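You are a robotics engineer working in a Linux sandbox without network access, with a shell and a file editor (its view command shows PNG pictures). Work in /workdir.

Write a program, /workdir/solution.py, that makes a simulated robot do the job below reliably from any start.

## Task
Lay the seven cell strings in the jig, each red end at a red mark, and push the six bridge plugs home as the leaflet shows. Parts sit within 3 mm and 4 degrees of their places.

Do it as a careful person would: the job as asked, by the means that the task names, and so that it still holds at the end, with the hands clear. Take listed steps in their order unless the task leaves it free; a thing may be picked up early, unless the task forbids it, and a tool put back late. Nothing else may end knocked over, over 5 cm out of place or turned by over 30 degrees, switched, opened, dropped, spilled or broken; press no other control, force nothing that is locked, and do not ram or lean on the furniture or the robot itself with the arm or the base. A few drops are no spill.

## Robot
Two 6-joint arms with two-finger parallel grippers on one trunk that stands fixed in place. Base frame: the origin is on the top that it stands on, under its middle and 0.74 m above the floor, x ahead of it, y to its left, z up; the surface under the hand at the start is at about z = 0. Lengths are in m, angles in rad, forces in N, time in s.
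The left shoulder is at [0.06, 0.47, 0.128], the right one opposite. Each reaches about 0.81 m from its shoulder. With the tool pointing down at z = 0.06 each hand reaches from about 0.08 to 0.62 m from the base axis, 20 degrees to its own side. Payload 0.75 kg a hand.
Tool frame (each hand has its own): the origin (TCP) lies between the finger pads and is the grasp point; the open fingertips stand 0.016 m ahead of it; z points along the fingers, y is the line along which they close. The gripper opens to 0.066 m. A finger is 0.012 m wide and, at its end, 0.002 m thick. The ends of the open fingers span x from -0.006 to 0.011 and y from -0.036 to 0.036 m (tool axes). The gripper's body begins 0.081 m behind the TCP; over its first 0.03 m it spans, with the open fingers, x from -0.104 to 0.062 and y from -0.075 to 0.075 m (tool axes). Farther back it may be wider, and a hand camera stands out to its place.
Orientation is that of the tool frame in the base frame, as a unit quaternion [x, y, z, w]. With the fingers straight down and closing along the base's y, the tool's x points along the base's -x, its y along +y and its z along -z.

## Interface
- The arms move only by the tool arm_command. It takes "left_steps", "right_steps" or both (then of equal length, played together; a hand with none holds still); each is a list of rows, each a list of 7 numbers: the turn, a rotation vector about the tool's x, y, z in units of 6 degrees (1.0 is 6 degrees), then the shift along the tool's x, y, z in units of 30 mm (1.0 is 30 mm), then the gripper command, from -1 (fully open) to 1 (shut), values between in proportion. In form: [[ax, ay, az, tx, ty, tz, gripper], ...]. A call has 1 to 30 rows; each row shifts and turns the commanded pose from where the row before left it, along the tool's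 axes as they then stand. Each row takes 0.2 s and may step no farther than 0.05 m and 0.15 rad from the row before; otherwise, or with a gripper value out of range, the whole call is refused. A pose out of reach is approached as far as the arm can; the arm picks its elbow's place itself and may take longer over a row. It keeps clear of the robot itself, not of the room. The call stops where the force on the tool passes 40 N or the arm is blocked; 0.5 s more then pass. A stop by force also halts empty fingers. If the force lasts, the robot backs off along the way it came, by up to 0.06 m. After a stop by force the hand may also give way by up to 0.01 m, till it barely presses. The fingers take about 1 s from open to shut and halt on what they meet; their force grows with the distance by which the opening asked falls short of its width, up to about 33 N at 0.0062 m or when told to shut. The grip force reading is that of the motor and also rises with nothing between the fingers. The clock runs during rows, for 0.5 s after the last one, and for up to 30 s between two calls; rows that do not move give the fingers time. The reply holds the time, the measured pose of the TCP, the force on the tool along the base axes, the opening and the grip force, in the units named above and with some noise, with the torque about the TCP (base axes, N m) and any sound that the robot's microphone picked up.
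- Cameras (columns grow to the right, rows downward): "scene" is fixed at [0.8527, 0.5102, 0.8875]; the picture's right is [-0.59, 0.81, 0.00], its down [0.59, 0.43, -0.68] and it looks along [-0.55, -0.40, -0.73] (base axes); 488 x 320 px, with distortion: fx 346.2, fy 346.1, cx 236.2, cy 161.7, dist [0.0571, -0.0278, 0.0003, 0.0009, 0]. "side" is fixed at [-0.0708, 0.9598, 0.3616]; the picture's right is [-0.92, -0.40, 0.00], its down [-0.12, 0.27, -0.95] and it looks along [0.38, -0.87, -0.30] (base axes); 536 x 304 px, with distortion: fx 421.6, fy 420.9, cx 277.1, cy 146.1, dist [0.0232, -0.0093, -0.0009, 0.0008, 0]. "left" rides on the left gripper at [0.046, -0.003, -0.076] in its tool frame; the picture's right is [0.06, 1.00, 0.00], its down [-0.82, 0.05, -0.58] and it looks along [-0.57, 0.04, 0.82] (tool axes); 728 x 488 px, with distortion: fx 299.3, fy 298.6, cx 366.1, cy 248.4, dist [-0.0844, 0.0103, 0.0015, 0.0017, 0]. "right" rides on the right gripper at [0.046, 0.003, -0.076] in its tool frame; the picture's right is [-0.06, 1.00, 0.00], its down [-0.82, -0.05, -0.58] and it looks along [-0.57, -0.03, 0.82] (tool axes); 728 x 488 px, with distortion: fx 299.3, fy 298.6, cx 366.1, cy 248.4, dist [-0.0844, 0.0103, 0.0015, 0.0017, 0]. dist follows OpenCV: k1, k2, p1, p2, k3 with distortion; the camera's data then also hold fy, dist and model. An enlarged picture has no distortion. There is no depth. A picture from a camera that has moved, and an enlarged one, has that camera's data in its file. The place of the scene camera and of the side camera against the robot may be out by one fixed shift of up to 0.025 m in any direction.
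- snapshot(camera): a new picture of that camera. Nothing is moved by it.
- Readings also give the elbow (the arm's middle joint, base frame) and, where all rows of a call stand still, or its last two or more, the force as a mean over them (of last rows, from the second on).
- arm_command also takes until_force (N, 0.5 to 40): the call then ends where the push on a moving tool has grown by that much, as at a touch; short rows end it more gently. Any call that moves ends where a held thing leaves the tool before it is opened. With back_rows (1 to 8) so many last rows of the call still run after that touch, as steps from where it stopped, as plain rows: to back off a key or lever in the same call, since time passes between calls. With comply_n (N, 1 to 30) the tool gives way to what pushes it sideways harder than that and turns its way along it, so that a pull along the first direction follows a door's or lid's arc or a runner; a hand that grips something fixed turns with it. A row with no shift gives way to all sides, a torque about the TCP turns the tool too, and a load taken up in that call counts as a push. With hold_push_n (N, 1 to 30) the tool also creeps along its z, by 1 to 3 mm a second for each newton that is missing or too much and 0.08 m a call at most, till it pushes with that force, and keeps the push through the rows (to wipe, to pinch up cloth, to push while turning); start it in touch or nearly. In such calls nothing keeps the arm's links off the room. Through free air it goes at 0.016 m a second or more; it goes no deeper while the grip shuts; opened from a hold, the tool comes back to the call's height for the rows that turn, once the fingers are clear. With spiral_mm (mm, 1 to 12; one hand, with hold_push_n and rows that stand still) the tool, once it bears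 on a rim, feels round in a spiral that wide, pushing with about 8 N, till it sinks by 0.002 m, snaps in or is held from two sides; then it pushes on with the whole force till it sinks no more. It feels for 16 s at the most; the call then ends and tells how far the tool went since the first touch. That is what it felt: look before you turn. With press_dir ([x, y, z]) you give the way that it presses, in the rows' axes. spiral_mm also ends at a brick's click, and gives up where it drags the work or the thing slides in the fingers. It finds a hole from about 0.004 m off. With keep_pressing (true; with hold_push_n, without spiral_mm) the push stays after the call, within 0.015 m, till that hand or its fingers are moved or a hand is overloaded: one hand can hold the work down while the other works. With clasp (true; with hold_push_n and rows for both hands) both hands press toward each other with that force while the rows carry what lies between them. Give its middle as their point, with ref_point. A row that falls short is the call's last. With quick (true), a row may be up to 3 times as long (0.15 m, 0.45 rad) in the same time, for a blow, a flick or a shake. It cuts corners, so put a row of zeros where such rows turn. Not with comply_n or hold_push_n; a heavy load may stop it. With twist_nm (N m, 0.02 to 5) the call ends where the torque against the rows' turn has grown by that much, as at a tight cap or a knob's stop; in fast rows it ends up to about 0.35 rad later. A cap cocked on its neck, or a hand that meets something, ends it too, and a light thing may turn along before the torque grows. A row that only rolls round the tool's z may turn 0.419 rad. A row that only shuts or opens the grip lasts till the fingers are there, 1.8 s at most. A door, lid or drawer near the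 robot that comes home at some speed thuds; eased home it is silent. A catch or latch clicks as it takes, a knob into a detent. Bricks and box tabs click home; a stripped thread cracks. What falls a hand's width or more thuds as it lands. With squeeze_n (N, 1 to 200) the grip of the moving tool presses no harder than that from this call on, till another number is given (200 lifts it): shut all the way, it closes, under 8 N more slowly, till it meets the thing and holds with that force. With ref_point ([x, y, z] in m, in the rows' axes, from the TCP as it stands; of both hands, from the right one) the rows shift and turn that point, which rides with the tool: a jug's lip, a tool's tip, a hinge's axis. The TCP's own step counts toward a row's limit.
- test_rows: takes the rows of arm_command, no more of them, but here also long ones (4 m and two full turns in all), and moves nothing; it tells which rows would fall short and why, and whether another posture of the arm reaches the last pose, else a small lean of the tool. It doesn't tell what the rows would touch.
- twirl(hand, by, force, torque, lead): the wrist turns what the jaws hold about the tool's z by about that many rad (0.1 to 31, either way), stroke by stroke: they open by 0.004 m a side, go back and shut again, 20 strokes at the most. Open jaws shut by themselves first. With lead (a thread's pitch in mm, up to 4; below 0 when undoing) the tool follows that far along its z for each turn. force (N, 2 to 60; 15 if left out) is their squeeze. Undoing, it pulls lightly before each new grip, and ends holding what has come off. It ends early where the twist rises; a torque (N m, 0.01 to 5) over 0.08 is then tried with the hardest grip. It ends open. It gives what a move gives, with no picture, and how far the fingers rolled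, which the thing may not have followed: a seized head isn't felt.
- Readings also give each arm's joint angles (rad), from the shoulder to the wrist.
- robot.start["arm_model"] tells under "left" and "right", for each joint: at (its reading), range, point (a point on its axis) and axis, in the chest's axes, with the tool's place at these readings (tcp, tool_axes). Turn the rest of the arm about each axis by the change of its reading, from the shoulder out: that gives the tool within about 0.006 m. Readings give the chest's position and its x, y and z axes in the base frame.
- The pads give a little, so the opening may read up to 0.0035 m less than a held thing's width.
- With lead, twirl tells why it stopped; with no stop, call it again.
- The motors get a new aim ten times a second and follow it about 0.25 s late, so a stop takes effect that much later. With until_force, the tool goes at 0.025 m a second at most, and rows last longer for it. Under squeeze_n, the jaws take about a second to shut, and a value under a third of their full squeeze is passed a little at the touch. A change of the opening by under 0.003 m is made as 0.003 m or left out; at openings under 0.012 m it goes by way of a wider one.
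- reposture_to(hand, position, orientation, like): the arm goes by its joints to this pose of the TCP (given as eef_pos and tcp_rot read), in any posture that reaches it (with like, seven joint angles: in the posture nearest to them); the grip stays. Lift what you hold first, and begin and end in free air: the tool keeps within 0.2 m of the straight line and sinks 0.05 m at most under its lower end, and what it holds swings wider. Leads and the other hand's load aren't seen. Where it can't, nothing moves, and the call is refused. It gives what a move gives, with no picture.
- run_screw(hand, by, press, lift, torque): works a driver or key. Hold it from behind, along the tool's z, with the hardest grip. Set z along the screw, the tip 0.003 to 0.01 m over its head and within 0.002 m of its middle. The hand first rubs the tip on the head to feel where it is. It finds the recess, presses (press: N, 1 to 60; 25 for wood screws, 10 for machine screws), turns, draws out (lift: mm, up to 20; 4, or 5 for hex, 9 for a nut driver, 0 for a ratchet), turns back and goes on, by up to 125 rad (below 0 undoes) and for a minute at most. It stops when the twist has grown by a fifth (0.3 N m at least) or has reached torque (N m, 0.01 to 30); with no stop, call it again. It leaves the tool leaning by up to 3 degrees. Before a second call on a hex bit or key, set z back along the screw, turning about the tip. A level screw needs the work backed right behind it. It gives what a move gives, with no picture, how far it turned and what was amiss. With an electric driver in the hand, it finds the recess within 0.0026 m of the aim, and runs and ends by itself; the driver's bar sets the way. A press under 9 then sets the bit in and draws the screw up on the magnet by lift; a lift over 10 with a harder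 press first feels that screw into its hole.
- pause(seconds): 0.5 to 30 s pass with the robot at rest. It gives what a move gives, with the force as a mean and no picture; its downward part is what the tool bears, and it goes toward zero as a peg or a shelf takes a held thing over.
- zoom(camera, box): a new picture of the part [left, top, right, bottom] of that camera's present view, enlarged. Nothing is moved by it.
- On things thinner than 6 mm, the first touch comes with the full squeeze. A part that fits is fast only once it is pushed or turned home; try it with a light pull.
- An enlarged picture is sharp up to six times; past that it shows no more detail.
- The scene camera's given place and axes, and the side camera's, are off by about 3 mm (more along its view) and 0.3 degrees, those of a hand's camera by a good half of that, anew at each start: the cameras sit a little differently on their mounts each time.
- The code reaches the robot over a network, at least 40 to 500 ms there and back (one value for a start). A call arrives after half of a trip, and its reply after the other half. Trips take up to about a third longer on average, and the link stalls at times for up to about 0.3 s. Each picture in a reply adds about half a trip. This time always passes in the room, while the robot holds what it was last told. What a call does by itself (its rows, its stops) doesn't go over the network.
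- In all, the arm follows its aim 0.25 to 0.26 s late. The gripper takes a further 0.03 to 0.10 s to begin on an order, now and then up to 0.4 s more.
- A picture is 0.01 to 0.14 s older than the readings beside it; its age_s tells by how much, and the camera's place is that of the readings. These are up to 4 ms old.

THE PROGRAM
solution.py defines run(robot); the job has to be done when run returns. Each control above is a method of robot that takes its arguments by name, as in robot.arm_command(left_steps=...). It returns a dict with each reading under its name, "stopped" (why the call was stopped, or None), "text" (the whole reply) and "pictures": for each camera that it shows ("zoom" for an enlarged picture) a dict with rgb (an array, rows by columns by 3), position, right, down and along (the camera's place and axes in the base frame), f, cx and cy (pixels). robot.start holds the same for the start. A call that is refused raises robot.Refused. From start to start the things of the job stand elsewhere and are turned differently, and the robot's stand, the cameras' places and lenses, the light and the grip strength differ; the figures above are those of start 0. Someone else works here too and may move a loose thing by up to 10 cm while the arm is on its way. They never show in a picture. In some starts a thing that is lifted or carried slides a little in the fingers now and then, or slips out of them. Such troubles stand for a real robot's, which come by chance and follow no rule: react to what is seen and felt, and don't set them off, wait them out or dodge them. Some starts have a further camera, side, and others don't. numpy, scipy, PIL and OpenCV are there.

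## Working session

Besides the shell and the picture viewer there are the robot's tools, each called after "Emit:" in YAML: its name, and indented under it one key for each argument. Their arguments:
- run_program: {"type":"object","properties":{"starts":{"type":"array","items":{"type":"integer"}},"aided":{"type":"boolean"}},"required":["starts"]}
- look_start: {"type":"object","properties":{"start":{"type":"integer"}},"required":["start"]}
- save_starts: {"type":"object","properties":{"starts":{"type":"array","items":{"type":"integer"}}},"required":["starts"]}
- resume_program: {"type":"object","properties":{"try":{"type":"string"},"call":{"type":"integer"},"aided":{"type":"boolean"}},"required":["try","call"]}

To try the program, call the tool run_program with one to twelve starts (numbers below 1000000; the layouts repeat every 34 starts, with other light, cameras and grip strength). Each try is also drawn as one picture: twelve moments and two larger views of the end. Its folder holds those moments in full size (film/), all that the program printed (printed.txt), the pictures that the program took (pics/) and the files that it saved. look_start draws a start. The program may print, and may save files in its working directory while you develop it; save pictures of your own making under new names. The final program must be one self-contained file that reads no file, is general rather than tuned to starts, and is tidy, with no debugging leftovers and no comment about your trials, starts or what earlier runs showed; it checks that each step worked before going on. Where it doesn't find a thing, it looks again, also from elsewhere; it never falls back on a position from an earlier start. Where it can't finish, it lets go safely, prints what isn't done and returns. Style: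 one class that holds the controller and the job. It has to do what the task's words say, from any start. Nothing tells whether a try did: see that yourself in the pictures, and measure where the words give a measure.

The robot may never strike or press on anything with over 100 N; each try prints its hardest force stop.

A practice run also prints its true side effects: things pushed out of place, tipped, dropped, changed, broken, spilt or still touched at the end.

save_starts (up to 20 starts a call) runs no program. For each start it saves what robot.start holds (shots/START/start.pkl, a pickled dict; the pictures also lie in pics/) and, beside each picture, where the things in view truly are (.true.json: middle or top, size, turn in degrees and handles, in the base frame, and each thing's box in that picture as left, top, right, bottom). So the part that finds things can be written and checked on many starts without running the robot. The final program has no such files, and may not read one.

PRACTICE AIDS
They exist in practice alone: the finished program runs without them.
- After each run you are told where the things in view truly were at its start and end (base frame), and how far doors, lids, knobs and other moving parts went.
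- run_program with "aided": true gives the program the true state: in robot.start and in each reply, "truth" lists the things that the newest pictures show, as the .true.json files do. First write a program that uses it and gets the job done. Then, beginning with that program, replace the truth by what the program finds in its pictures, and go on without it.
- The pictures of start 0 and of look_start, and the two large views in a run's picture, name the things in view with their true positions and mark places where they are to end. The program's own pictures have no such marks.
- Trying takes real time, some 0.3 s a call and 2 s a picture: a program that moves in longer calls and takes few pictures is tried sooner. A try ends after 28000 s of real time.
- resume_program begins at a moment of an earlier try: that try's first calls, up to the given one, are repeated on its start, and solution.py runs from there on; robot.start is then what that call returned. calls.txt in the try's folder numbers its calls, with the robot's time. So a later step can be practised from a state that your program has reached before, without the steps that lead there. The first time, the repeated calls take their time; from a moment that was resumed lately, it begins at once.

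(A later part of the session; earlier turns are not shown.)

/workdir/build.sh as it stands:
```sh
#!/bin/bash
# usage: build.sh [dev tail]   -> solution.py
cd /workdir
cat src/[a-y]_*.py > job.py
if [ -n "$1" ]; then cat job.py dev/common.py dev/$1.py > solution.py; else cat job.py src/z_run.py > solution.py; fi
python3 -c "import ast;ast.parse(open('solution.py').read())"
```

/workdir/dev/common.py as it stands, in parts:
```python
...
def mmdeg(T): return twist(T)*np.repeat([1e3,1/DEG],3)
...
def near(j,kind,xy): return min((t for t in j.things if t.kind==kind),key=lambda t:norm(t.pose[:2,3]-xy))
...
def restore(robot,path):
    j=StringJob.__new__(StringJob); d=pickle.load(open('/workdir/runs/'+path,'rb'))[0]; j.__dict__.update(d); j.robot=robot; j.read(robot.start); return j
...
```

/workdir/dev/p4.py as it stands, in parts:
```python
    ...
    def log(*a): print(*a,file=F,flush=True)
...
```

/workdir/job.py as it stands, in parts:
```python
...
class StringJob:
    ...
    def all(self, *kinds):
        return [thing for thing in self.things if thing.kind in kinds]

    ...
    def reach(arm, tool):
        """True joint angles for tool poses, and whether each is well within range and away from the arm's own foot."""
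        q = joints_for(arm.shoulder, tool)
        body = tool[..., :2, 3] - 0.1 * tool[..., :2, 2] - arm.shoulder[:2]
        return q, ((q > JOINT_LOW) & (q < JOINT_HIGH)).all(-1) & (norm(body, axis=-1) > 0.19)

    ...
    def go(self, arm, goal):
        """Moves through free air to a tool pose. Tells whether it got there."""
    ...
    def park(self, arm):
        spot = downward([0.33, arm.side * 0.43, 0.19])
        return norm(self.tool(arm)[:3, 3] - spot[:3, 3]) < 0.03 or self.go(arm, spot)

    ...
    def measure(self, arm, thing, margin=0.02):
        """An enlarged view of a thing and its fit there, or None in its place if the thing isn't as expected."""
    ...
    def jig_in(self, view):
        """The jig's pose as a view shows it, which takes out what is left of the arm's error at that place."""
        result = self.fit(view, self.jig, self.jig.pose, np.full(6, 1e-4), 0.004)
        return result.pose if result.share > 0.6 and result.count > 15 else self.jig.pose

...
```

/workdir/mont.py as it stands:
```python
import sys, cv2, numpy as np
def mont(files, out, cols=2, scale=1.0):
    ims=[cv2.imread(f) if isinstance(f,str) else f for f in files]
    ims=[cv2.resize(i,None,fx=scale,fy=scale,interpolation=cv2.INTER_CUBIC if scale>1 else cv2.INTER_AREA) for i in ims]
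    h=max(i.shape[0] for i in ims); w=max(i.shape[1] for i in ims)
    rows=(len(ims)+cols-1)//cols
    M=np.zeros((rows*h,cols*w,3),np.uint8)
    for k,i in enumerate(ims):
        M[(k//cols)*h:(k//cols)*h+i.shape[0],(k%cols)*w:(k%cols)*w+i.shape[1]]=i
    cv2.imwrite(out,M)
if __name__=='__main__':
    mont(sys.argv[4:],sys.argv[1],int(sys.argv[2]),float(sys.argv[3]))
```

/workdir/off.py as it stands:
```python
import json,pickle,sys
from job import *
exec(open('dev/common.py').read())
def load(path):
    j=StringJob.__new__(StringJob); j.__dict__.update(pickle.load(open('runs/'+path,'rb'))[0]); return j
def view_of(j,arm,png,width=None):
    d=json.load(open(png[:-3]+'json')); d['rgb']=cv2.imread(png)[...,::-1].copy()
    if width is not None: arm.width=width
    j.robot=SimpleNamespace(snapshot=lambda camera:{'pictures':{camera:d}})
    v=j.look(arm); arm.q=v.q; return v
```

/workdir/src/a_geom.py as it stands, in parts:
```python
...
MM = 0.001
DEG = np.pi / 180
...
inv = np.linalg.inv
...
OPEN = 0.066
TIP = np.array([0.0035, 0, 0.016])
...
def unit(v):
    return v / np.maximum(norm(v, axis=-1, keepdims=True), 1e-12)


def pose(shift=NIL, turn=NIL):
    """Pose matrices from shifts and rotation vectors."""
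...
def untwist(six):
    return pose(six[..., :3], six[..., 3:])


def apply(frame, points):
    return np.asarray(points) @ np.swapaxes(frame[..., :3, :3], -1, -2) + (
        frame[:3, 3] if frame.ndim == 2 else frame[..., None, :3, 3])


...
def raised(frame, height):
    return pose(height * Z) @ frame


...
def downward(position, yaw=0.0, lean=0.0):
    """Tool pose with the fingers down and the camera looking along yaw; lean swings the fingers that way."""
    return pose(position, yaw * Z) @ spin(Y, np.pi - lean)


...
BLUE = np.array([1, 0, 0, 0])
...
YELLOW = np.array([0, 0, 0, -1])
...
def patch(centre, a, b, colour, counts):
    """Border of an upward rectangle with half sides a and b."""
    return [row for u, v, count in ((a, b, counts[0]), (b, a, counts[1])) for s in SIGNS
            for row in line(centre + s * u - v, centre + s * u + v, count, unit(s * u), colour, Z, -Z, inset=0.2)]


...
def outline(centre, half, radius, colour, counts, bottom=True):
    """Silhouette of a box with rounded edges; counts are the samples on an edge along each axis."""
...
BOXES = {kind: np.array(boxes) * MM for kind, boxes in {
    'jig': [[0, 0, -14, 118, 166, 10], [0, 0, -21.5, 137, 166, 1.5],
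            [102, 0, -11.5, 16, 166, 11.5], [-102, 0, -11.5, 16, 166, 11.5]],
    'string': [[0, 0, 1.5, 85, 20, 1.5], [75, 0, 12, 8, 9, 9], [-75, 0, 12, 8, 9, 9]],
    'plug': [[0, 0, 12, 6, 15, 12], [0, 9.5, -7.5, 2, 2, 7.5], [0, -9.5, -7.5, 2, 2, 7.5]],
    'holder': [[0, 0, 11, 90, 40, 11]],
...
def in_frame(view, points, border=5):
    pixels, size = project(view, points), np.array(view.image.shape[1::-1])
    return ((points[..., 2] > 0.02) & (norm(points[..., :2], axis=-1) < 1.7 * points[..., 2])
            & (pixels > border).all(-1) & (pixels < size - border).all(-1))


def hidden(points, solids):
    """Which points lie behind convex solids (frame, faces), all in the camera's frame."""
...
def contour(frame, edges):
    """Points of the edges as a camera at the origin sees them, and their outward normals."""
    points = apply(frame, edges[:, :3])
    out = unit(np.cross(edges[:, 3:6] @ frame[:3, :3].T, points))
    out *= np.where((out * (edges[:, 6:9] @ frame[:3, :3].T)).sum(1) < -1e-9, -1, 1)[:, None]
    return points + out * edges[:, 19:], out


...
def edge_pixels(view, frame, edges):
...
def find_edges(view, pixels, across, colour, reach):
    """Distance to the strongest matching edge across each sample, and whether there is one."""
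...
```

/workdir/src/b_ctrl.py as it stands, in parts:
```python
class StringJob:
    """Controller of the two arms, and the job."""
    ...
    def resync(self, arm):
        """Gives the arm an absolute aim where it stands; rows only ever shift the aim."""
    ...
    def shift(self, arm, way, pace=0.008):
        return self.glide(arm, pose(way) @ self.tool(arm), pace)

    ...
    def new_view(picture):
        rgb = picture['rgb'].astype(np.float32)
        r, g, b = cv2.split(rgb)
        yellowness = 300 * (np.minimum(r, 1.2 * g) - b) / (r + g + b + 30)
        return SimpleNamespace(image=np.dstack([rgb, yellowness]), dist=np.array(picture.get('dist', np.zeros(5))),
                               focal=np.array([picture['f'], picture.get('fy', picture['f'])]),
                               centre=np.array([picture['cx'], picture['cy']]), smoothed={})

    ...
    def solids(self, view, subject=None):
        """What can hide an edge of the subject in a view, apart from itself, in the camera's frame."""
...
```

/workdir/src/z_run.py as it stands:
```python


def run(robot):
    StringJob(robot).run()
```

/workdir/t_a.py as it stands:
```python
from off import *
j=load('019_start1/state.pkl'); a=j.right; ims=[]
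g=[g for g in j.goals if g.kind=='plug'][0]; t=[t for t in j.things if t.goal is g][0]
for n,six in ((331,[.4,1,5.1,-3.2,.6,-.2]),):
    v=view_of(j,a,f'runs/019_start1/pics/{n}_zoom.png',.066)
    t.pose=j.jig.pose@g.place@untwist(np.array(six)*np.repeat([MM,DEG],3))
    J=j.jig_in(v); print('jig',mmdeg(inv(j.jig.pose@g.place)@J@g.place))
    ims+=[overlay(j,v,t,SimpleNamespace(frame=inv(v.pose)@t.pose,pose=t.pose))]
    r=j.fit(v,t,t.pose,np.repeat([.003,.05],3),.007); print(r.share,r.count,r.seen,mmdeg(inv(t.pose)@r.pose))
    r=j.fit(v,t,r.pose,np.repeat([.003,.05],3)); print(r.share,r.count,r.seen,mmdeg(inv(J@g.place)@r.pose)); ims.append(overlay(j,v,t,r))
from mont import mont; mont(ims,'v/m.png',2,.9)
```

View /workdir/v/m.png

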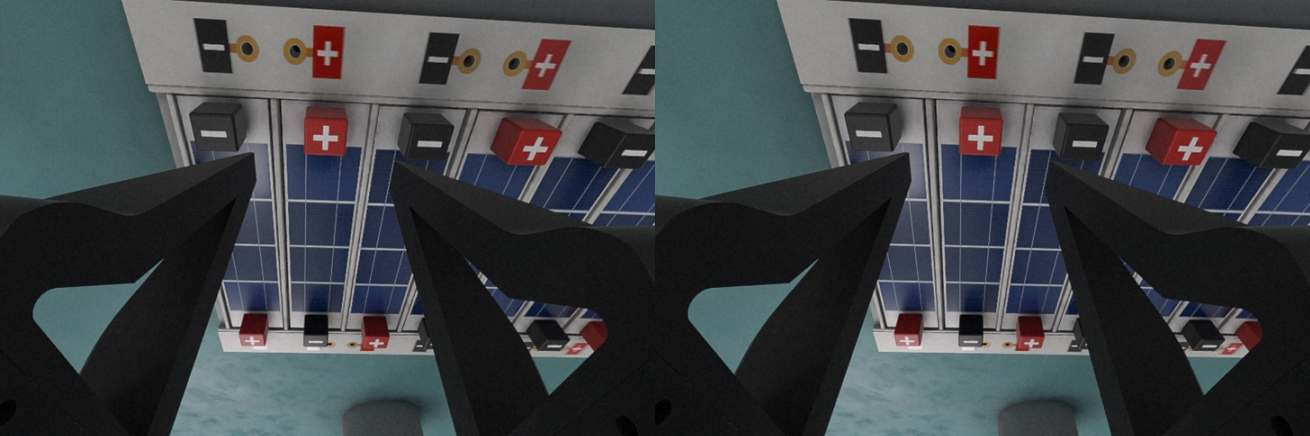

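```bash
cd /workdir && cat >> off.py <<'EOF'
import glob,os
def pic_of(run,call):
    calls=[l.split() for l in open(f'runs/{run}/calls.txt')]; idx=[int(c[0]) for c in calls if c[-1] in('zoom','snapshot')]
    fs=sorted((f for f in glob.glob(f'runs/{run}/pics/*.png') if not os.path.basename(f).startswith('000')),key=lambda f:int(os.path.basename(f).split('_')[0]))
    return fs[idx.index(call)-len(idx)]
EOF
sed -i "s/for n,six in ((331,\[.4,1,5.1,-3.2,.6,-.2\]),):/for n,six in ((330,[.4,1,5.1,-3.2,.6,-.2]),(448,[.1,.7,2.4,-2.5,.4,-.1])):/; s#f'runs/019_start1/pics/{n}_zoom.png'#pic_of('019_start1',n)#" t_a.py; python3 t_a.py
```

```text
jig [ 0.4  -0.17 -1.95  0.13 -0.01  0.01]
0.8709677419354839 54 62 [-0.83  0.52 -2.51  0.46  0.69  0.2 ]
0.8548387096774194 53 62 [-0.92  1.62  4.46 -2.83  1.3  -0.09]
jig [ 0.52 -0.2  -1.97  0.08 -0.17  0.07]
0.8064516129032258 50 62 [-1.05  0.88 -2.9   0.61  0.3  -0.14]
0.8064516129032258 50 62 [-1.58  1.77  1.36 -1.91  0.84 -0.45]
```

View /workdir/v/m.png

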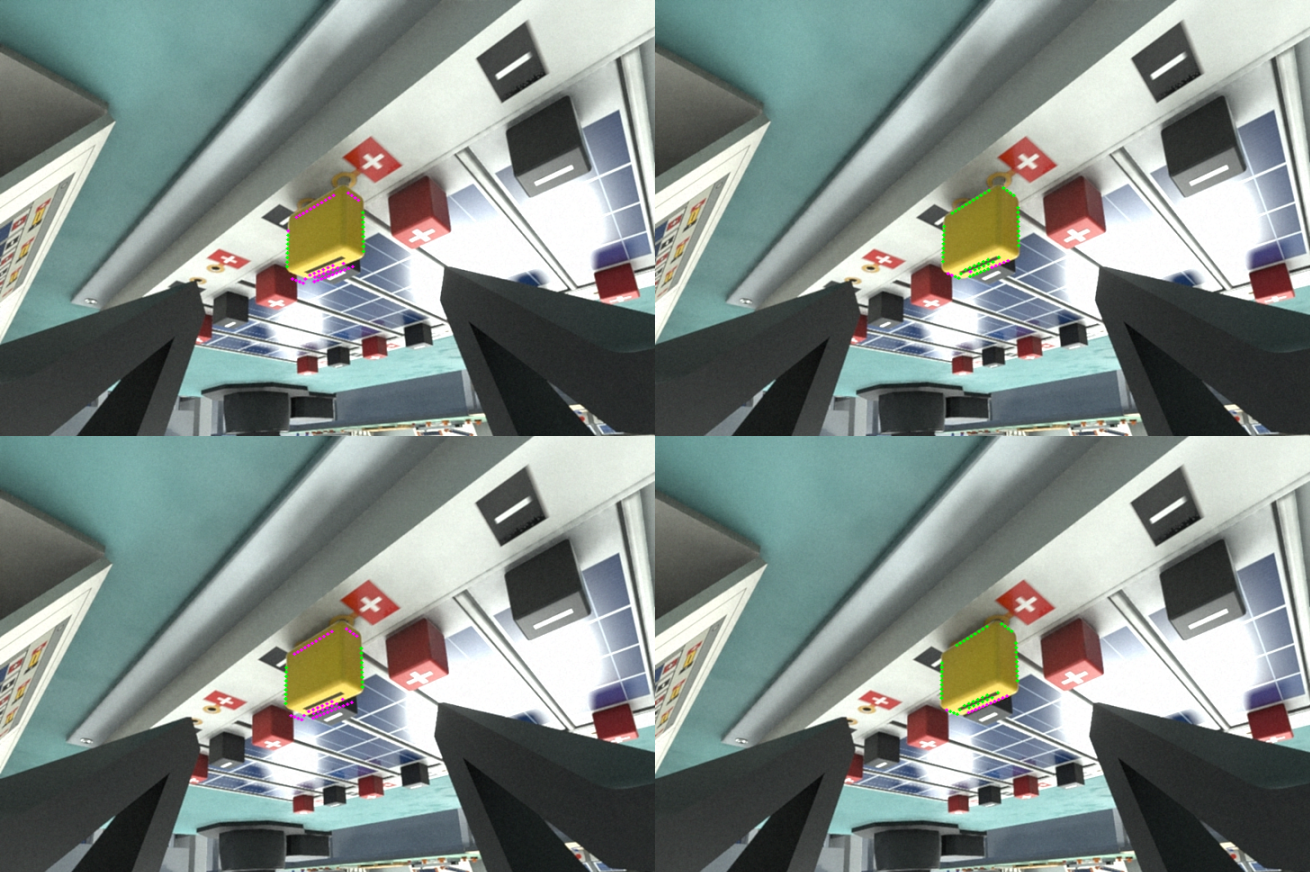

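Emit:
resume_program:
  try: "019_start1"
  call: 86
  aided: true

```text
start 1: the program crashed; ended at 523 s after 210 calls; force stops 0; side effects: none; picture: runs/025_start1/film.png
truly, at the start (base frame, m): short cell string middle [0.323, 0.459, 0.011], turned 88.0 degrees; short cell string middle [0.314, 0.376, 0.011], turned 96.0 degrees; short cell string middle [0.235, 0.296, 0.011], turned 88.0 degrees; short cell string middle [0.194, 0.222, 0.011], turned -87.0 degrees; short cell string middle [0.279, -0.216, 0.011], turned 96.0 degrees; short cell string middle [0.262, -0.32, 0.011], turned -96.0 degrees; short cell string middle [0.262, -0.488, 0.011], turned -141.0 degrees; bridge plug middle [0.422, -0.277, 0.027], turned -89.0 degrees; bridge plug middle [0.566, -0.222, 0.006], turned -86.0 degrees; bridge plug middle [0.423, -0.339, 0.027], turned -89.0 degrees; bridge plug middle [0.494, -0.189, 0.006], turned -131.0 degrees; bridge plug middle [0.425, -0.401, 0.027], turned -89.0 degrees; bridge plug middle [0.606, -0.293, 0.006], turned 167.0 degrees; leaflet middle [0.57, 0.183, 0.133], turned -89.0 degrees; bridge plug holder middle [0.445, -0.339, 0.011], turned -89.0 degrees
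truly, at the end (base frame, m): short cell string middle [0.323, 0.459, 0.011], turned 88.0 degrees; short cell string middle [0.314, 0.376, 0.011], turned 96.0 degrees; short cell string middle [0.235, 0.296, 0.011], turned 88.0 degrees; short cell string middle [0.194, 0.222, 0.011], turned -87.0 degrees; short cell string middle [0.279, -0.216, 0.011], turned 96.0 degrees; short cell string middle [0.262, -0.32, 0.011], turned -96.0 degrees; short cell string middle [0.262, -0.488, 0.011], turned -141.0 degrees; bridge plug middle [0.414, -0.066, 0.028], turned -90.0 degrees; bridge plug middle [0.212, -0.021, 0.038], turned -90.0 degrees; bridge plug middle [0.414, 0.024, 0.032], turned 90.0 degrees; bridge plug middle [0.494, -0.189, 0.006], turned -131.0 degrees; bridge plug middle [0.206, -0.111, 0.028], turned -90.0 degrees; bridge plug middle [0.606, -0.293, 0.006], turned 167.0 degrees; leaflet middle [0.57, 0.183, 0.133], turned -89.0 degrees; bridge plug holder middle [0.445, -0.339, 0.011], turned -89.0 degrees
Traceback (most recent call last):
  File "solution.py", line 1612, in run
    j.clear_way(b); b.opening=.046; j.go(b,raised(T,.02)); v,r=j.measure(b,t); T=pose(apply(r.pose,.024*Z)-top)@T; log('top moved',(apply(r.pose,.024*Z)-top)*1e3)
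                                                                                            ^^^^^^
AttributeError: 'NoneType' object has no attribute 'pose'
```

```bash
cd /workdir && cat runs/025_start1/trace.txt
```

```text
== bridge plug 1 right lean 35 True
hover [ 0.2  1.6  1.1 -0.3  0.   0.2]
down [0.  1.5 0. ] [-0.1  3.7 -1.4 -0.  -0.9  0.5] [-3.8 -6.7  5.2]
down [ 0.  -1.5  0. ] [-0.1  3.8 -2.1  0.4 -0.7  1.3] [ 0.   3.9 13. ]
down [ 0.2 -4.5  0. ] [-0.3 -0.7 -2.8  0.4 -0.4  0.3] [ 6.4 11.4 -2. ]
down [ 0.4 -4.   0. ] [-0.1  0.1 -2.7  0.5 -0.3  0.6] [-2.7 -2.9  3. ]
down [ 0.5 -4.   0. ] [ 0.6 -0.3 -4.3  0.6 -0.3  0.4] [-1.6 -2.3  4.1]
([0.414, -0.066, 0.04], -90.0, 1, [0.02, 0.059])
  f 6 tip [-0.5  0.3 -1.8] rot [ 1.2  1.  -0.8] q-ref [ -8.4  -1.8   1.8  25.9 -11.5   1.1] F [ 0.7 -3.   7.9] 
  f 10 tip [-1.2  0.2 -5.7] rot [ 1.6  2.  -1.5] q-ref [-13.4   2.5  -5.1  49.3  -7.9  -6.6] F [ 4.9  1.1 12.9] 
pushed [ 0.5  0.8 -9.5  1.7  0.  -0.3] ([0.414, -0.066, 0.034], -91.0, 1, [0.014, 0.054])
released [ 0.5 -0.7  5.9  0.1 -0.2 -0.9] ([0.414, -0.066, 0.034], -90.0, 1, [0.014, 0.054])
press with right 0.0
top moved [ 1.2 -0.6 -3.6]
  f 4 tip [-1.1  0.9 -0.5] rot [ 0.2 -0.   0.3] q-ref [ 2.2 -2.7  4.8  1.3 -4.7 -2.8] F [ 3.5  3.2 10.1] 
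  f 8 tip [-1.5  0.5 -1.6] rot [-0.   0.1  0.3] q-ref [ 2.2 -0.7  4.9  1.3 -2.9 -2.8] F [-4.8 -3.7 10.8] 
  f 12 tip [-1.4 -0.  -6.4] rot [-0.4  0.3  0.3] q-ref [ 2.2  7.5  2.7 -0.7 -1.9 -2.8] F [ 0.4  1.1 15.3] heard: snap
pressed [ 0.1 -0.3 -1.6 -0.1  1.7 -0. ] ([0.414, -0.066, 0.028], -90.0, 0, [0.008, 0.047])
== bridge plug 2 right lean 35 True
hover [0.  0.2 0.9 0.2 2.2 0.3]
down [1.5 0.  0. ] [ 0.7  0.7 -2.4 -0.4 -1.   0.3] [-1.9 -1.5 10.5]
down [ 1.  -0.6  0. ] [ 0.7  0.3 -2.8 -0.5 -0.8  0.6] [-6.4 -7.4  8.7]
down [ 0.4 -0.8  0. ] [ 0.8  0.4 -2.6 -0.3 -0.7  0.1] [ 0.6  6.  11.2]
down [-0.3 -1.1  0. ] [-0.1 -0.2 -4.4 -0.2  0.1  0.2] [ 3.5  8.1 -1.8]
([0.414, 0.024, 0.04], 90.0, 1, [0.021, 0.06])
released [ 0.5 -0.3 11.5 -0.2 -0.9 -0.2] ([0.414, 0.024, 0.04], 90.0, 1, [0.02, 0.06])
press with left 5.1
top moved [-0.5  0.9  1.4]
  f 4 tip [-3.2 -0.6 -4.8] rot [ 0.2  0.6 -0. ] q-ref [-3.   3.3 -0.4 -5.5  6.4 -1.6] F [-9.1 11.6  3.1] 
  f 8 tip [-3.8 -0.3 -7.6] rot [0.2 0.8 0. ] q-ref [-2.   2.7  3.6 -9.5  5.  -1.2] F [ 2.7 -2.6 12. ] 
  f 12 tip [-3.4 -0.6 -6.8] rot [-0.2  0.9  0. ] q-ref [ -0.   -0.4  -2.7 -14.6  10.3   1.3] F [-3.   2.9 16.4] 
  f 15 tip [-3.2  0.2 -8. ] rot [-0.2  1.   0.1] q-ref [  2.   -1.1   5.4 -16.6   3.9   1.2] F [-2.2  2.  19.9] 
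  f 18 tip [-3.1  0.1 -7.8] rot [-0.3  1.   0.1] q-ref [  2.   -3.5   5.1 -16.6   4.7   1.4] F [-7.   9.5 20.2] 
  f 21 tip [-2.8  0.5 -9. ] rot [-0.3  1.2  0.2] q-ref [  4.   -1.5   5.7 -19.6   4.    1.4] F [ 2.  -2.4 27.4] 
  f 24 tip [-2.7 -0.3 -8.7] rot [-0.6  1.1  0.2] q-ref [  4.   -3.9   5.7 -21.6   1.4   1.6] F [ 7.8 -8.8 32.5] 
  f 27 tip [-3.9 -0.4 -9.9] rot [-0.7  1.5  0.3] q-ref [  5.   -1.8   6.3 -28.6   2.7   1.6] F [-9.7 14.4 26.7] 
  f 27 tip [-2.8  0.1 -9.6] rot [-0.7  1.5  0.4] q-ref [  7.   -2.3   2.3 -28.7   6.2   1.8] F [-6.5  9.1 28.7] 
pressed [-0.4  0.5  4.6 -0.3  0.6  0.3] ([0.414, 0.024, 0.032], 90.0, 1, [0.012, 0.051])
== bridge plug 4 right lean 20 True
hover [-0.9  1.7  1.7  0.3 -0.1  0.3]
down [-1.  1.  0.] [-0.9  4.  -1.7  0.4 -0.1 -0.2] [-2.8 -2.  12.7]
down [-0.3 -2.2  0. ] [ 0.4  2.5 -1.6  1.  -0.1  0. ] [1.5 9.  1.9]
down [-0.6 -4.1  0. ] [ 0.4 -0.7 -3.6  1.  -0.2  0.4] [1.6 9.4 1.4]
([0.205, -0.111, 0.041], -90.0, 2, [0.021, 0.061])
  f 6 tip [-0.5  0.5 -0.9] rot [ 0.8  0.9 -0.9] q-ref [ -9.1  -2.9   3.6  18.8 -12.1   0.4] F [ 1.8 -1.2  6.3] 
  f 10 tip [-0.5  0.  -1.9] rot [ 0.9  1.6 -1.6] q-ref [-16.1  -2.6   0.3  33.7  -9.4  -4.1] F [ 4.3 -1.2 12.3] 
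  f 14 tip [-1.3  0.1 -4. ] rot [ 0.9  2.  -1.9] q-ref [-18.1   0.6  -2.   42.6  -8.5  -4.8] F [ 6.2  3.9 18.4] 
  f 18 tip [-3.5  0.3 -4.9] rot [ 1.1  2.8 -2.5] q-ref [-21.1  -3.2  -4.8  62.6  -4.6 -11.2] F [ 6.1  0.6 22.6] 
  f 22 tip [-5.5  1.  -5.9] rot [ 1.5  3.5 -2.9] q-ref [-23.1  -4.9  -5.   77.4  -7.  -12.7] F [ 7.8  2.9 30.2] 
  f 26 tip [-5.1  0.5 -6.7] rot [ 1.7  3.8 -3.4] q-ref [-28.1  -6.6  -4.2  85.3  -8.4 -14.2] F [ 9.1 -0.2 30.6] 
pushed [ 0.5  1.2 -8.3  2.6 -5.5  0.2] ([0.204, -0.111, 0.036], -90.0, 7, [0.015, 0.056])
released [-0.3 -1.2  7.   0.9 -2.  -1. ] ([0.205, -0.111, 0.036], -90.0, 4, [0.015, 0.056])
press with right 0.0
top moved [ 1.2 -0.  -0.8]
  f 4 tip [0.2 0.  0.1] rot [0.1 0.  0.1] q-ref [-1.   1.3  3.1  1.3 -6.  -3. ] F [-0.9 -2.8  4.4] 
  f 8 tip [ 0.7  0.3 -1.1] rot [ 0.1 -0.1  0.1] q-ref [-1.   2.3  1.  -0.7 -5.  -3. ] F [0.8 2.3 9.2] 
  f 12 tip [ 1.1  0.2 -3.2] rot [-0.  -0.1  0.2] q-ref [-1.   4.5  1.2 -2.7 -6.4 -3. ] F [ 2.2  4.2 14.6] 
  f 15 tip [ 1.3  0.3 -7.1] rot [-0.1 -0.1  0.1] q-ref [-1.   9.3  1.  -3.7 -9.  -1. ] F [ 4.2  5.8 13.5] heard: snap
pressed [ 0.3 -0.2 -2.   0.6  1.2  0.2] ([0.206, -0.111, 0.028], -90.0, 0, [0.008, 0.047])
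== bridge plug 5 right lean 55 True
hover [ 2.9  1.3  2.5  0.8 -4.2 -0.2]
down [0. 0. 0.] [ 1.7  0.5 -3.5  0.4 -1.5  1. ] [ -9.6 -12.8   5. ]
down [-1.4 -0.4  0. ] [ 2.4  1.3 -3.9  0.6  0.8 -0.5] [-4.2 -5.3  6.5]
([0.21, -0.02, 0.042], -93.0, 16, [0.021, 0.062])
  f 6 tip [ 0.4  0.1 -0.2] rot [-0.1 -2.2  0.8] q-ref [  8.9 -11.9  -2.9 -33.4  -8.7  -3.1] F [-4.9 -1.5 18.5] 
  f 10 tip [ 3.7 -1.3 -5.4] rot [-0.8 -4.3  1.3] q-ref [ 11.9 -12.3  -9.9 -69.2 -17.5  -2.8] F [-1.5  3.6 25.2] 
pushed [ 5.8 -0.6 -7.1  0.1 -4.4  1. ] ([0.211, -0.021, 0.039], -90.0, 18, [0.019, 0.06])
released [ 1.8  3.   5.3 -0.9  3.6 -1. ] ([0.212, -0.021, 0.038], -90.0, 21, [0.018, 0.059])
press with right 0.0
```

```bash
cd /workdir && ls runs/025_start1/pics/*zoom.png | sort -V | tail -11 | tr '\n' ' '; python3 mont.py v/m.png 3 0.62 $(ls runs/025_start1/pics/*zoom.png | sort -V | tail -10 | head -9)
```

```text
runs/025_start1/pics/288_zoom.png runs/025_start1/pics/300_zoom.png runs/025_start1/pics/305_zoom.png runs/025_start1/pics/312_zoom.png runs/025_start1/pics/314_zoom.png runs/025_start1/pics/320_zoom.png runs/025_start1/pics/322_zoom.png runs/025_start1/pics/324_zoom.png runs/025_start1/pics/330_zoom.png runs/025_start1/pics/335_zoom.png runs/025_start1/pics/339_zoom.png 
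```

View /workdir/v/m.png

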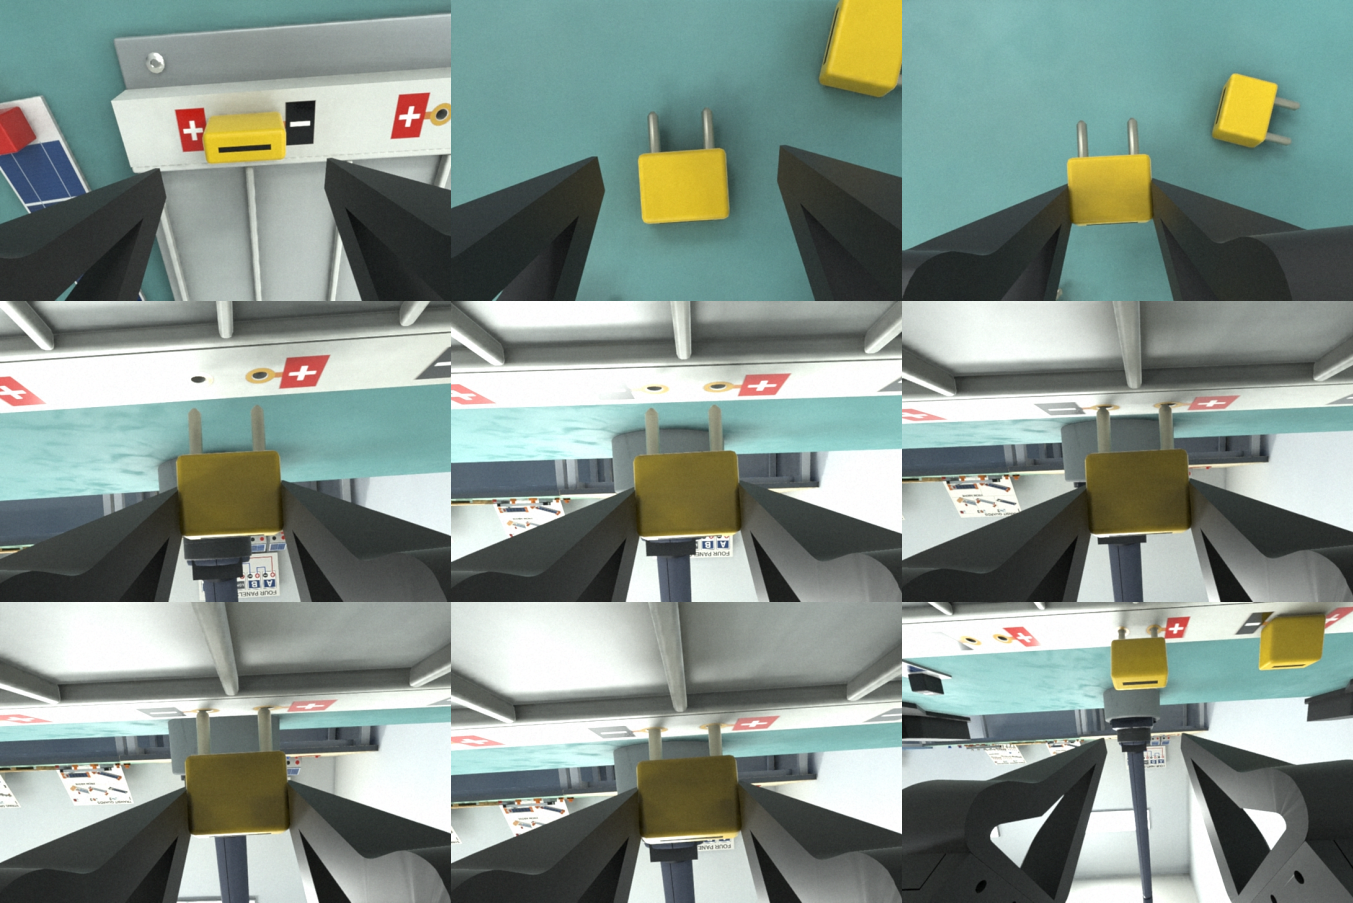

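```bash
cd /workdir && tail -3 runs/025_start1/calls.txt; cat > dev/p5.py <<'EOF'
def run(robot):
    np.set_printoptions(precision=1); j=restore(robot,'019_start1/start.pkl'); LOG=[]
    for a in j.arms: j.resync(a); a.held=None; a.opening=OPEN
    a=j.right; j.shift(a,.04*Z)
    G=[g for g in j.goals if g.kind=='plug']; P=j.all('plug')
    for t,g,h in zip([near(j,'plug',xy) for xy in ((.427,-.276),(.429,-.338),(.431,-.4),(.577,-.224))],(G[0],G[1],G[3],G[4]),(0,.004,0,.01)): t.pose=raised(j.jig.pose@g.place,h); t.goal=g
    for gi in (0,3):
        t=[t for t in P if t.goal is G[gi]][0]
        for yaw,lean,d in ((0,0,.02),(0,20,.02),(0,35,.015),(0,-35,.02),(180,0,.02),(180,25,.02),(60,15,.03),(90,30,.04),(0,0,.07),(30,30,.07)):
            T=downward(apply(t.pose,.024*Z),yaw*DEG,lean*DEG)@pose(-TIP-d*Z)
            if not j.reach(a,T)[1] or not j.go(a,T): continue
            v,r=j.measure(a,t,.03); J=j.jig_in(v)
            print(gi,yaw,lean,d,r and (round(r.share,2),r.count,mmdeg(inv(J@G[gi].place)@r.pose)))
            w=SimpleNamespace(**v.__dict__); w.image=v.image[...,:3].astype(np.uint8); w.arm=None; w.smoothed={}; LOG.append((w,J@G[gi].place,j.solids(v,t),(gi,yaw,lean,d)))
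    pickle.dump(LOG,open('log.pkl','wb')); j.park(a)
EOF
./build.sh p5
```

```text
294 520.0 s arm_command
295 521.9 s arm_command
296 522.3 s zoom
```

Emit:
resume_program:
  try: "025_start1"
  call: 295

```text
start 1: the program ran to its end; ended at 611 s after 42 calls; force stops 0; side effects: none; picture: runs/026_start1/film.png
truly, at the start (base frame, m): short cell string middle [0.323, 0.459, 0.011], turned 88.0 degrees; short cell string middle [0.314, 0.376, 0.011], turned 96.0 degrees; short cell string middle [0.235, 0.296, 0.011], turned 88.0 degrees; short cell string middle [0.194, 0.222, 0.011], turned -87.0 degrees; short cell string middle [0.279, -0.216, 0.011], turned 96.0 degrees; short cell string middle [0.262, -0.32, 0.011], turned -96.0 degrees; short cell string middle [0.262, -0.488, 0.011], turned -141.0 degrees; bridge plug middle [0.422, -0.277, 0.027], turned -89.0 degrees; bridge plug middle [0.566, -0.222, 0.006], turned -86.0 degrees; bridge plug middle [0.423, -0.339, 0.027], turned -89.0 degrees; bridge plug middle [0.494, -0.189, 0.006], turned -131.0 degrees; bridge plug middle [0.425, -0.401, 0.027], turned -89.0 degrees; bridge plug middle [0.606, -0.293, 0.006], turned 167.0 degrees; leaflet middle [0.57, 0.183, 0.133], turned -89.0 degrees; bridge plug holder middle [0.445, -0.339, 0.011], turned -89.0 degrees
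truly, at the end (base frame, m): short cell string middle [0.323, 0.459, 0.011], turned 88.0 degrees; short cell string middle [0.314, 0.376, 0.011], turned 96.0 degrees; short cell string middle [0.235, 0.296, 0.011], turned 88.0 degrees; short cell string middle [0.194, 0.222, 0.011], turned -87.0 degrees; short cell string middle [0.279, -0.216, 0.011], turned 96.0 degrees; short cell string middle [0.262, -0.32, 0.011], turned -96.0 degrees; short cell string middle [0.262, -0.488, 0.011], turned -141.0 degrees; bridge plug middle [0.414, -0.066, 0.028], turned -90.0 degrees; bridge plug middle [0.212, -0.021, 0.038], turned -90.0 degrees; bridge plug middle [0.414, 0.024, 0.032], turned 90.0 degrees; bridge plug middle [0.494, -0.189, 0.006], turned -131.0 degrees; bridge plug middle [0.206, -0.111, 0.028], turned -90.0 degrees; bridge plug middle [0.606, -0.293, 0.006], turned 167.0 degrees; bridge plug holder middle [0.445, -0.339, 0.011], turned -89.0 degrees; leaflet middle [0.57, 0.183, 0.133], turned -89.0 degrees
0 0 0 0.02 (np.float64(0.72), np.int64(26), array([ 0.3, -0.2, -1.7,  0.3,  1.3,  0.2]))
0 0 20 0.02 (np.float64(0.88), np.int64(45), array([ 1.2, -0.6, -1.1, -0.6, -0.6, -0.5]))
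0 0 35 0.015 (np.float64(1.0), np.int64(51), array([ 1.1, -0.4, -1. , -0.4, -0. , -0.3]))
0 180 0 0.02 (np.float64(0.76), np.int64(25), array([-0.7, -0.3, -1.6, -0. ,  0.1, -0. ]))
0 60 15 0.03 (np.float64(0.77), np.int64(36), array([ 0.1,  0.1, -1.2, -0.5,  1.3, -0.1]))
0 90 30 0.04 (np.float64(0.87), np.int64(41), array([ 0. ,  2. , -2.4,  0.3,  0.8,  0.4]))
0 0 0 0.07 (np.float64(0.82), np.int64(27), array([ 0.1, -0.1, -2.5,  0.6,  1.8,  0.2]))
0 30 30 0.07 (np.float64(0.85), np.int64(53), array([-0. , -0.3, -0.1, -0.2,  0.4, -0.5]))
3 0 0 0.02 (np.float64(0.78), np.int64(38), array([ 0.3, -0.6, -1.7, -0.5,  1. , -0.2]))
3 0 20 0.02 (np.float64(0.92), np.int64(57), array([ 0.9, -0.7, -1.5, -0.7,  0.7, -0.6]))
3 0 35 0.015 (np.float64(1.0), np.int64(51), array([ 1.2, -0.6, -1.4, -0.4,  0.8, -0.6]))
3 0 -35 0.02 (np.float64(0.82), np.int64(27), array([ 0.3, -0.4, -1.8,  0.1, -1.6,  0.1]))
3 180 0 0.02 (np.float64(0.86), np.int64(38), array([-0.2, -0.2, -1.6,  0.4, -1.4, -0.1]))
3 180 25 0.02 (np.float64(0.88), np.int64(45), array([-2.2, -0.2, -1.3,  0.3,  2.1, -0.1]))
3 60 15 0.03 (np.float64(0.82), np.int64(51), array([ 0.1, -0.1, -1.1, -0.6,  0.5, -0.1]))
3 90 30 0.04 (np.float64(0.82), np.int64(51), array([ 0.1,  1.4, -1.8,  0.2, -0. ,  0.2]))
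3 0 0 0.07 (np.float64(0.86), np.int64(38), array([ 0.3, -0.2, -2.5,  0.6,  1.2,  0.2]))
3 30 30 0.07 (np.float64(0.89), np.int64(55), array([ 0.6, -0. , -1. , -0. ,  0.1,  0. ]))
```

```bash
cd /workdir && cat > t_model.py <<'EOF'
from off import *
L=pickle.load(open('runs/026_start1/log.pkl','rb'))
def edges(p):
    hx,hy,top,bot,r,sx,sy,sz=p*MM
    return np.array(outline((top+bot)/2*Z,(hx,hy,(top-bot)/2),r,YELLOW,(4,11,9))+patch(sz*Z,sx*X,sy*Y,BLUE,(6,1)))
p=np.array([5.85,15,24.1,-.1,2.2,1.25,9.65,24.2]); off=np.zeros((2,6))
boxes=list(BOXES['plug']-np.repeat([0,.0008],3))
for it in range(4):
    obs=[]
    for w,T,sol,tag in L:
        v=SimpleNamespace(**w.__dict__); v.image=StringJob.new_view(dict(rgb=w.image,f=1,cx=0,cy=0)).image; k=int(tag[0]>0)
        fr=inv(v.pose)@T@untwist(off[k]); E=np.c_[edges(p),np.arange(len(edges(p)))]
        eye=inv(fr)[:3,3]-E[:,:3]; m=((E[:,9:12]*eye).sum(1)>=0)&((E[:,12:15]*eye).sum(1)<=0)&(abs((E[:,3:6]*unit(eye)).sum(1))<.97)
        e=E[m]; pts=contour(fr,e[:,:20])[0]; e=e[in_frame(v,pts)&~hidden(pts,sol)]
        _,px,ac=edge_pixels(v,fr,e[:,:20]); o,f=find_edges(v,px,ac,e[:,15:19],4)
        obs.append((v,T,k,e[f,20].astype(int),(px+ac*o[:,None])[f],ac[f]))
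    def res(x):
        E=edges(x[:8]); out=[]
        for v,T,k,idx,q,ac in obs:
            px=edge_pixels(v,inv(v.pose)@T@untwist(x[8:].reshape(2,6)[k]*np.repeat([MM,DEG],3)),E[idx])[1]; out.append(((px-q)*ac).sum(1))
        return np.r_[np.concatenate(out),x[8:]*np.tile([1,1,30,1,1,1],2)]
    s=least_squares(res,np.r_[p,(off/np.repeat([MM,DEG],3)).ravel()],loss='soft_l1',f_scale=.5,diff_step=None); p=s.x[:8]; off=s.x[8:].reshape(2,6)*np.repeat([MM,DEG],3)
    print(p,s.x[8:],np.median(abs(s.fun)))
EOF
python3 t_model.py
```

```text
[ 5.84 14.77 23.62  0.13  1.69  0.97  9.45 23.88] [-0.   -0.29  0.01 -0.08  0.18 -0.16 -0.07 -0.36 -0.01  0.04  0.05 -0.03] 0.28122901785250465
[ 5.83 14.77 23.7   0.08  1.8   0.97  9.46 23.87] [-0.05 -0.31  0.01 -0.06  0.31 -0.1  -0.08 -0.4  -0.01 -0.06  0.09  0.01] 0.2446991281525937
[ 5.83 14.76 23.68  0.1   1.74  0.97  9.46 23.87] [-0.06 -0.3   0.01 -0.05  0.32 -0.11 -0.08 -0.4  -0.01 -0.04  0.08  0.  ] 0.25568501885158756
[ 5.83 14.76 23.69  0.09  1.77  0.97  9.46 23.87] [-0.05 -0.3   0.01 -0.03  0.29 -0.09 -0.08 -0.4  -0.01 -0.05  0.08  0.  ] 0.2493351530132017
```

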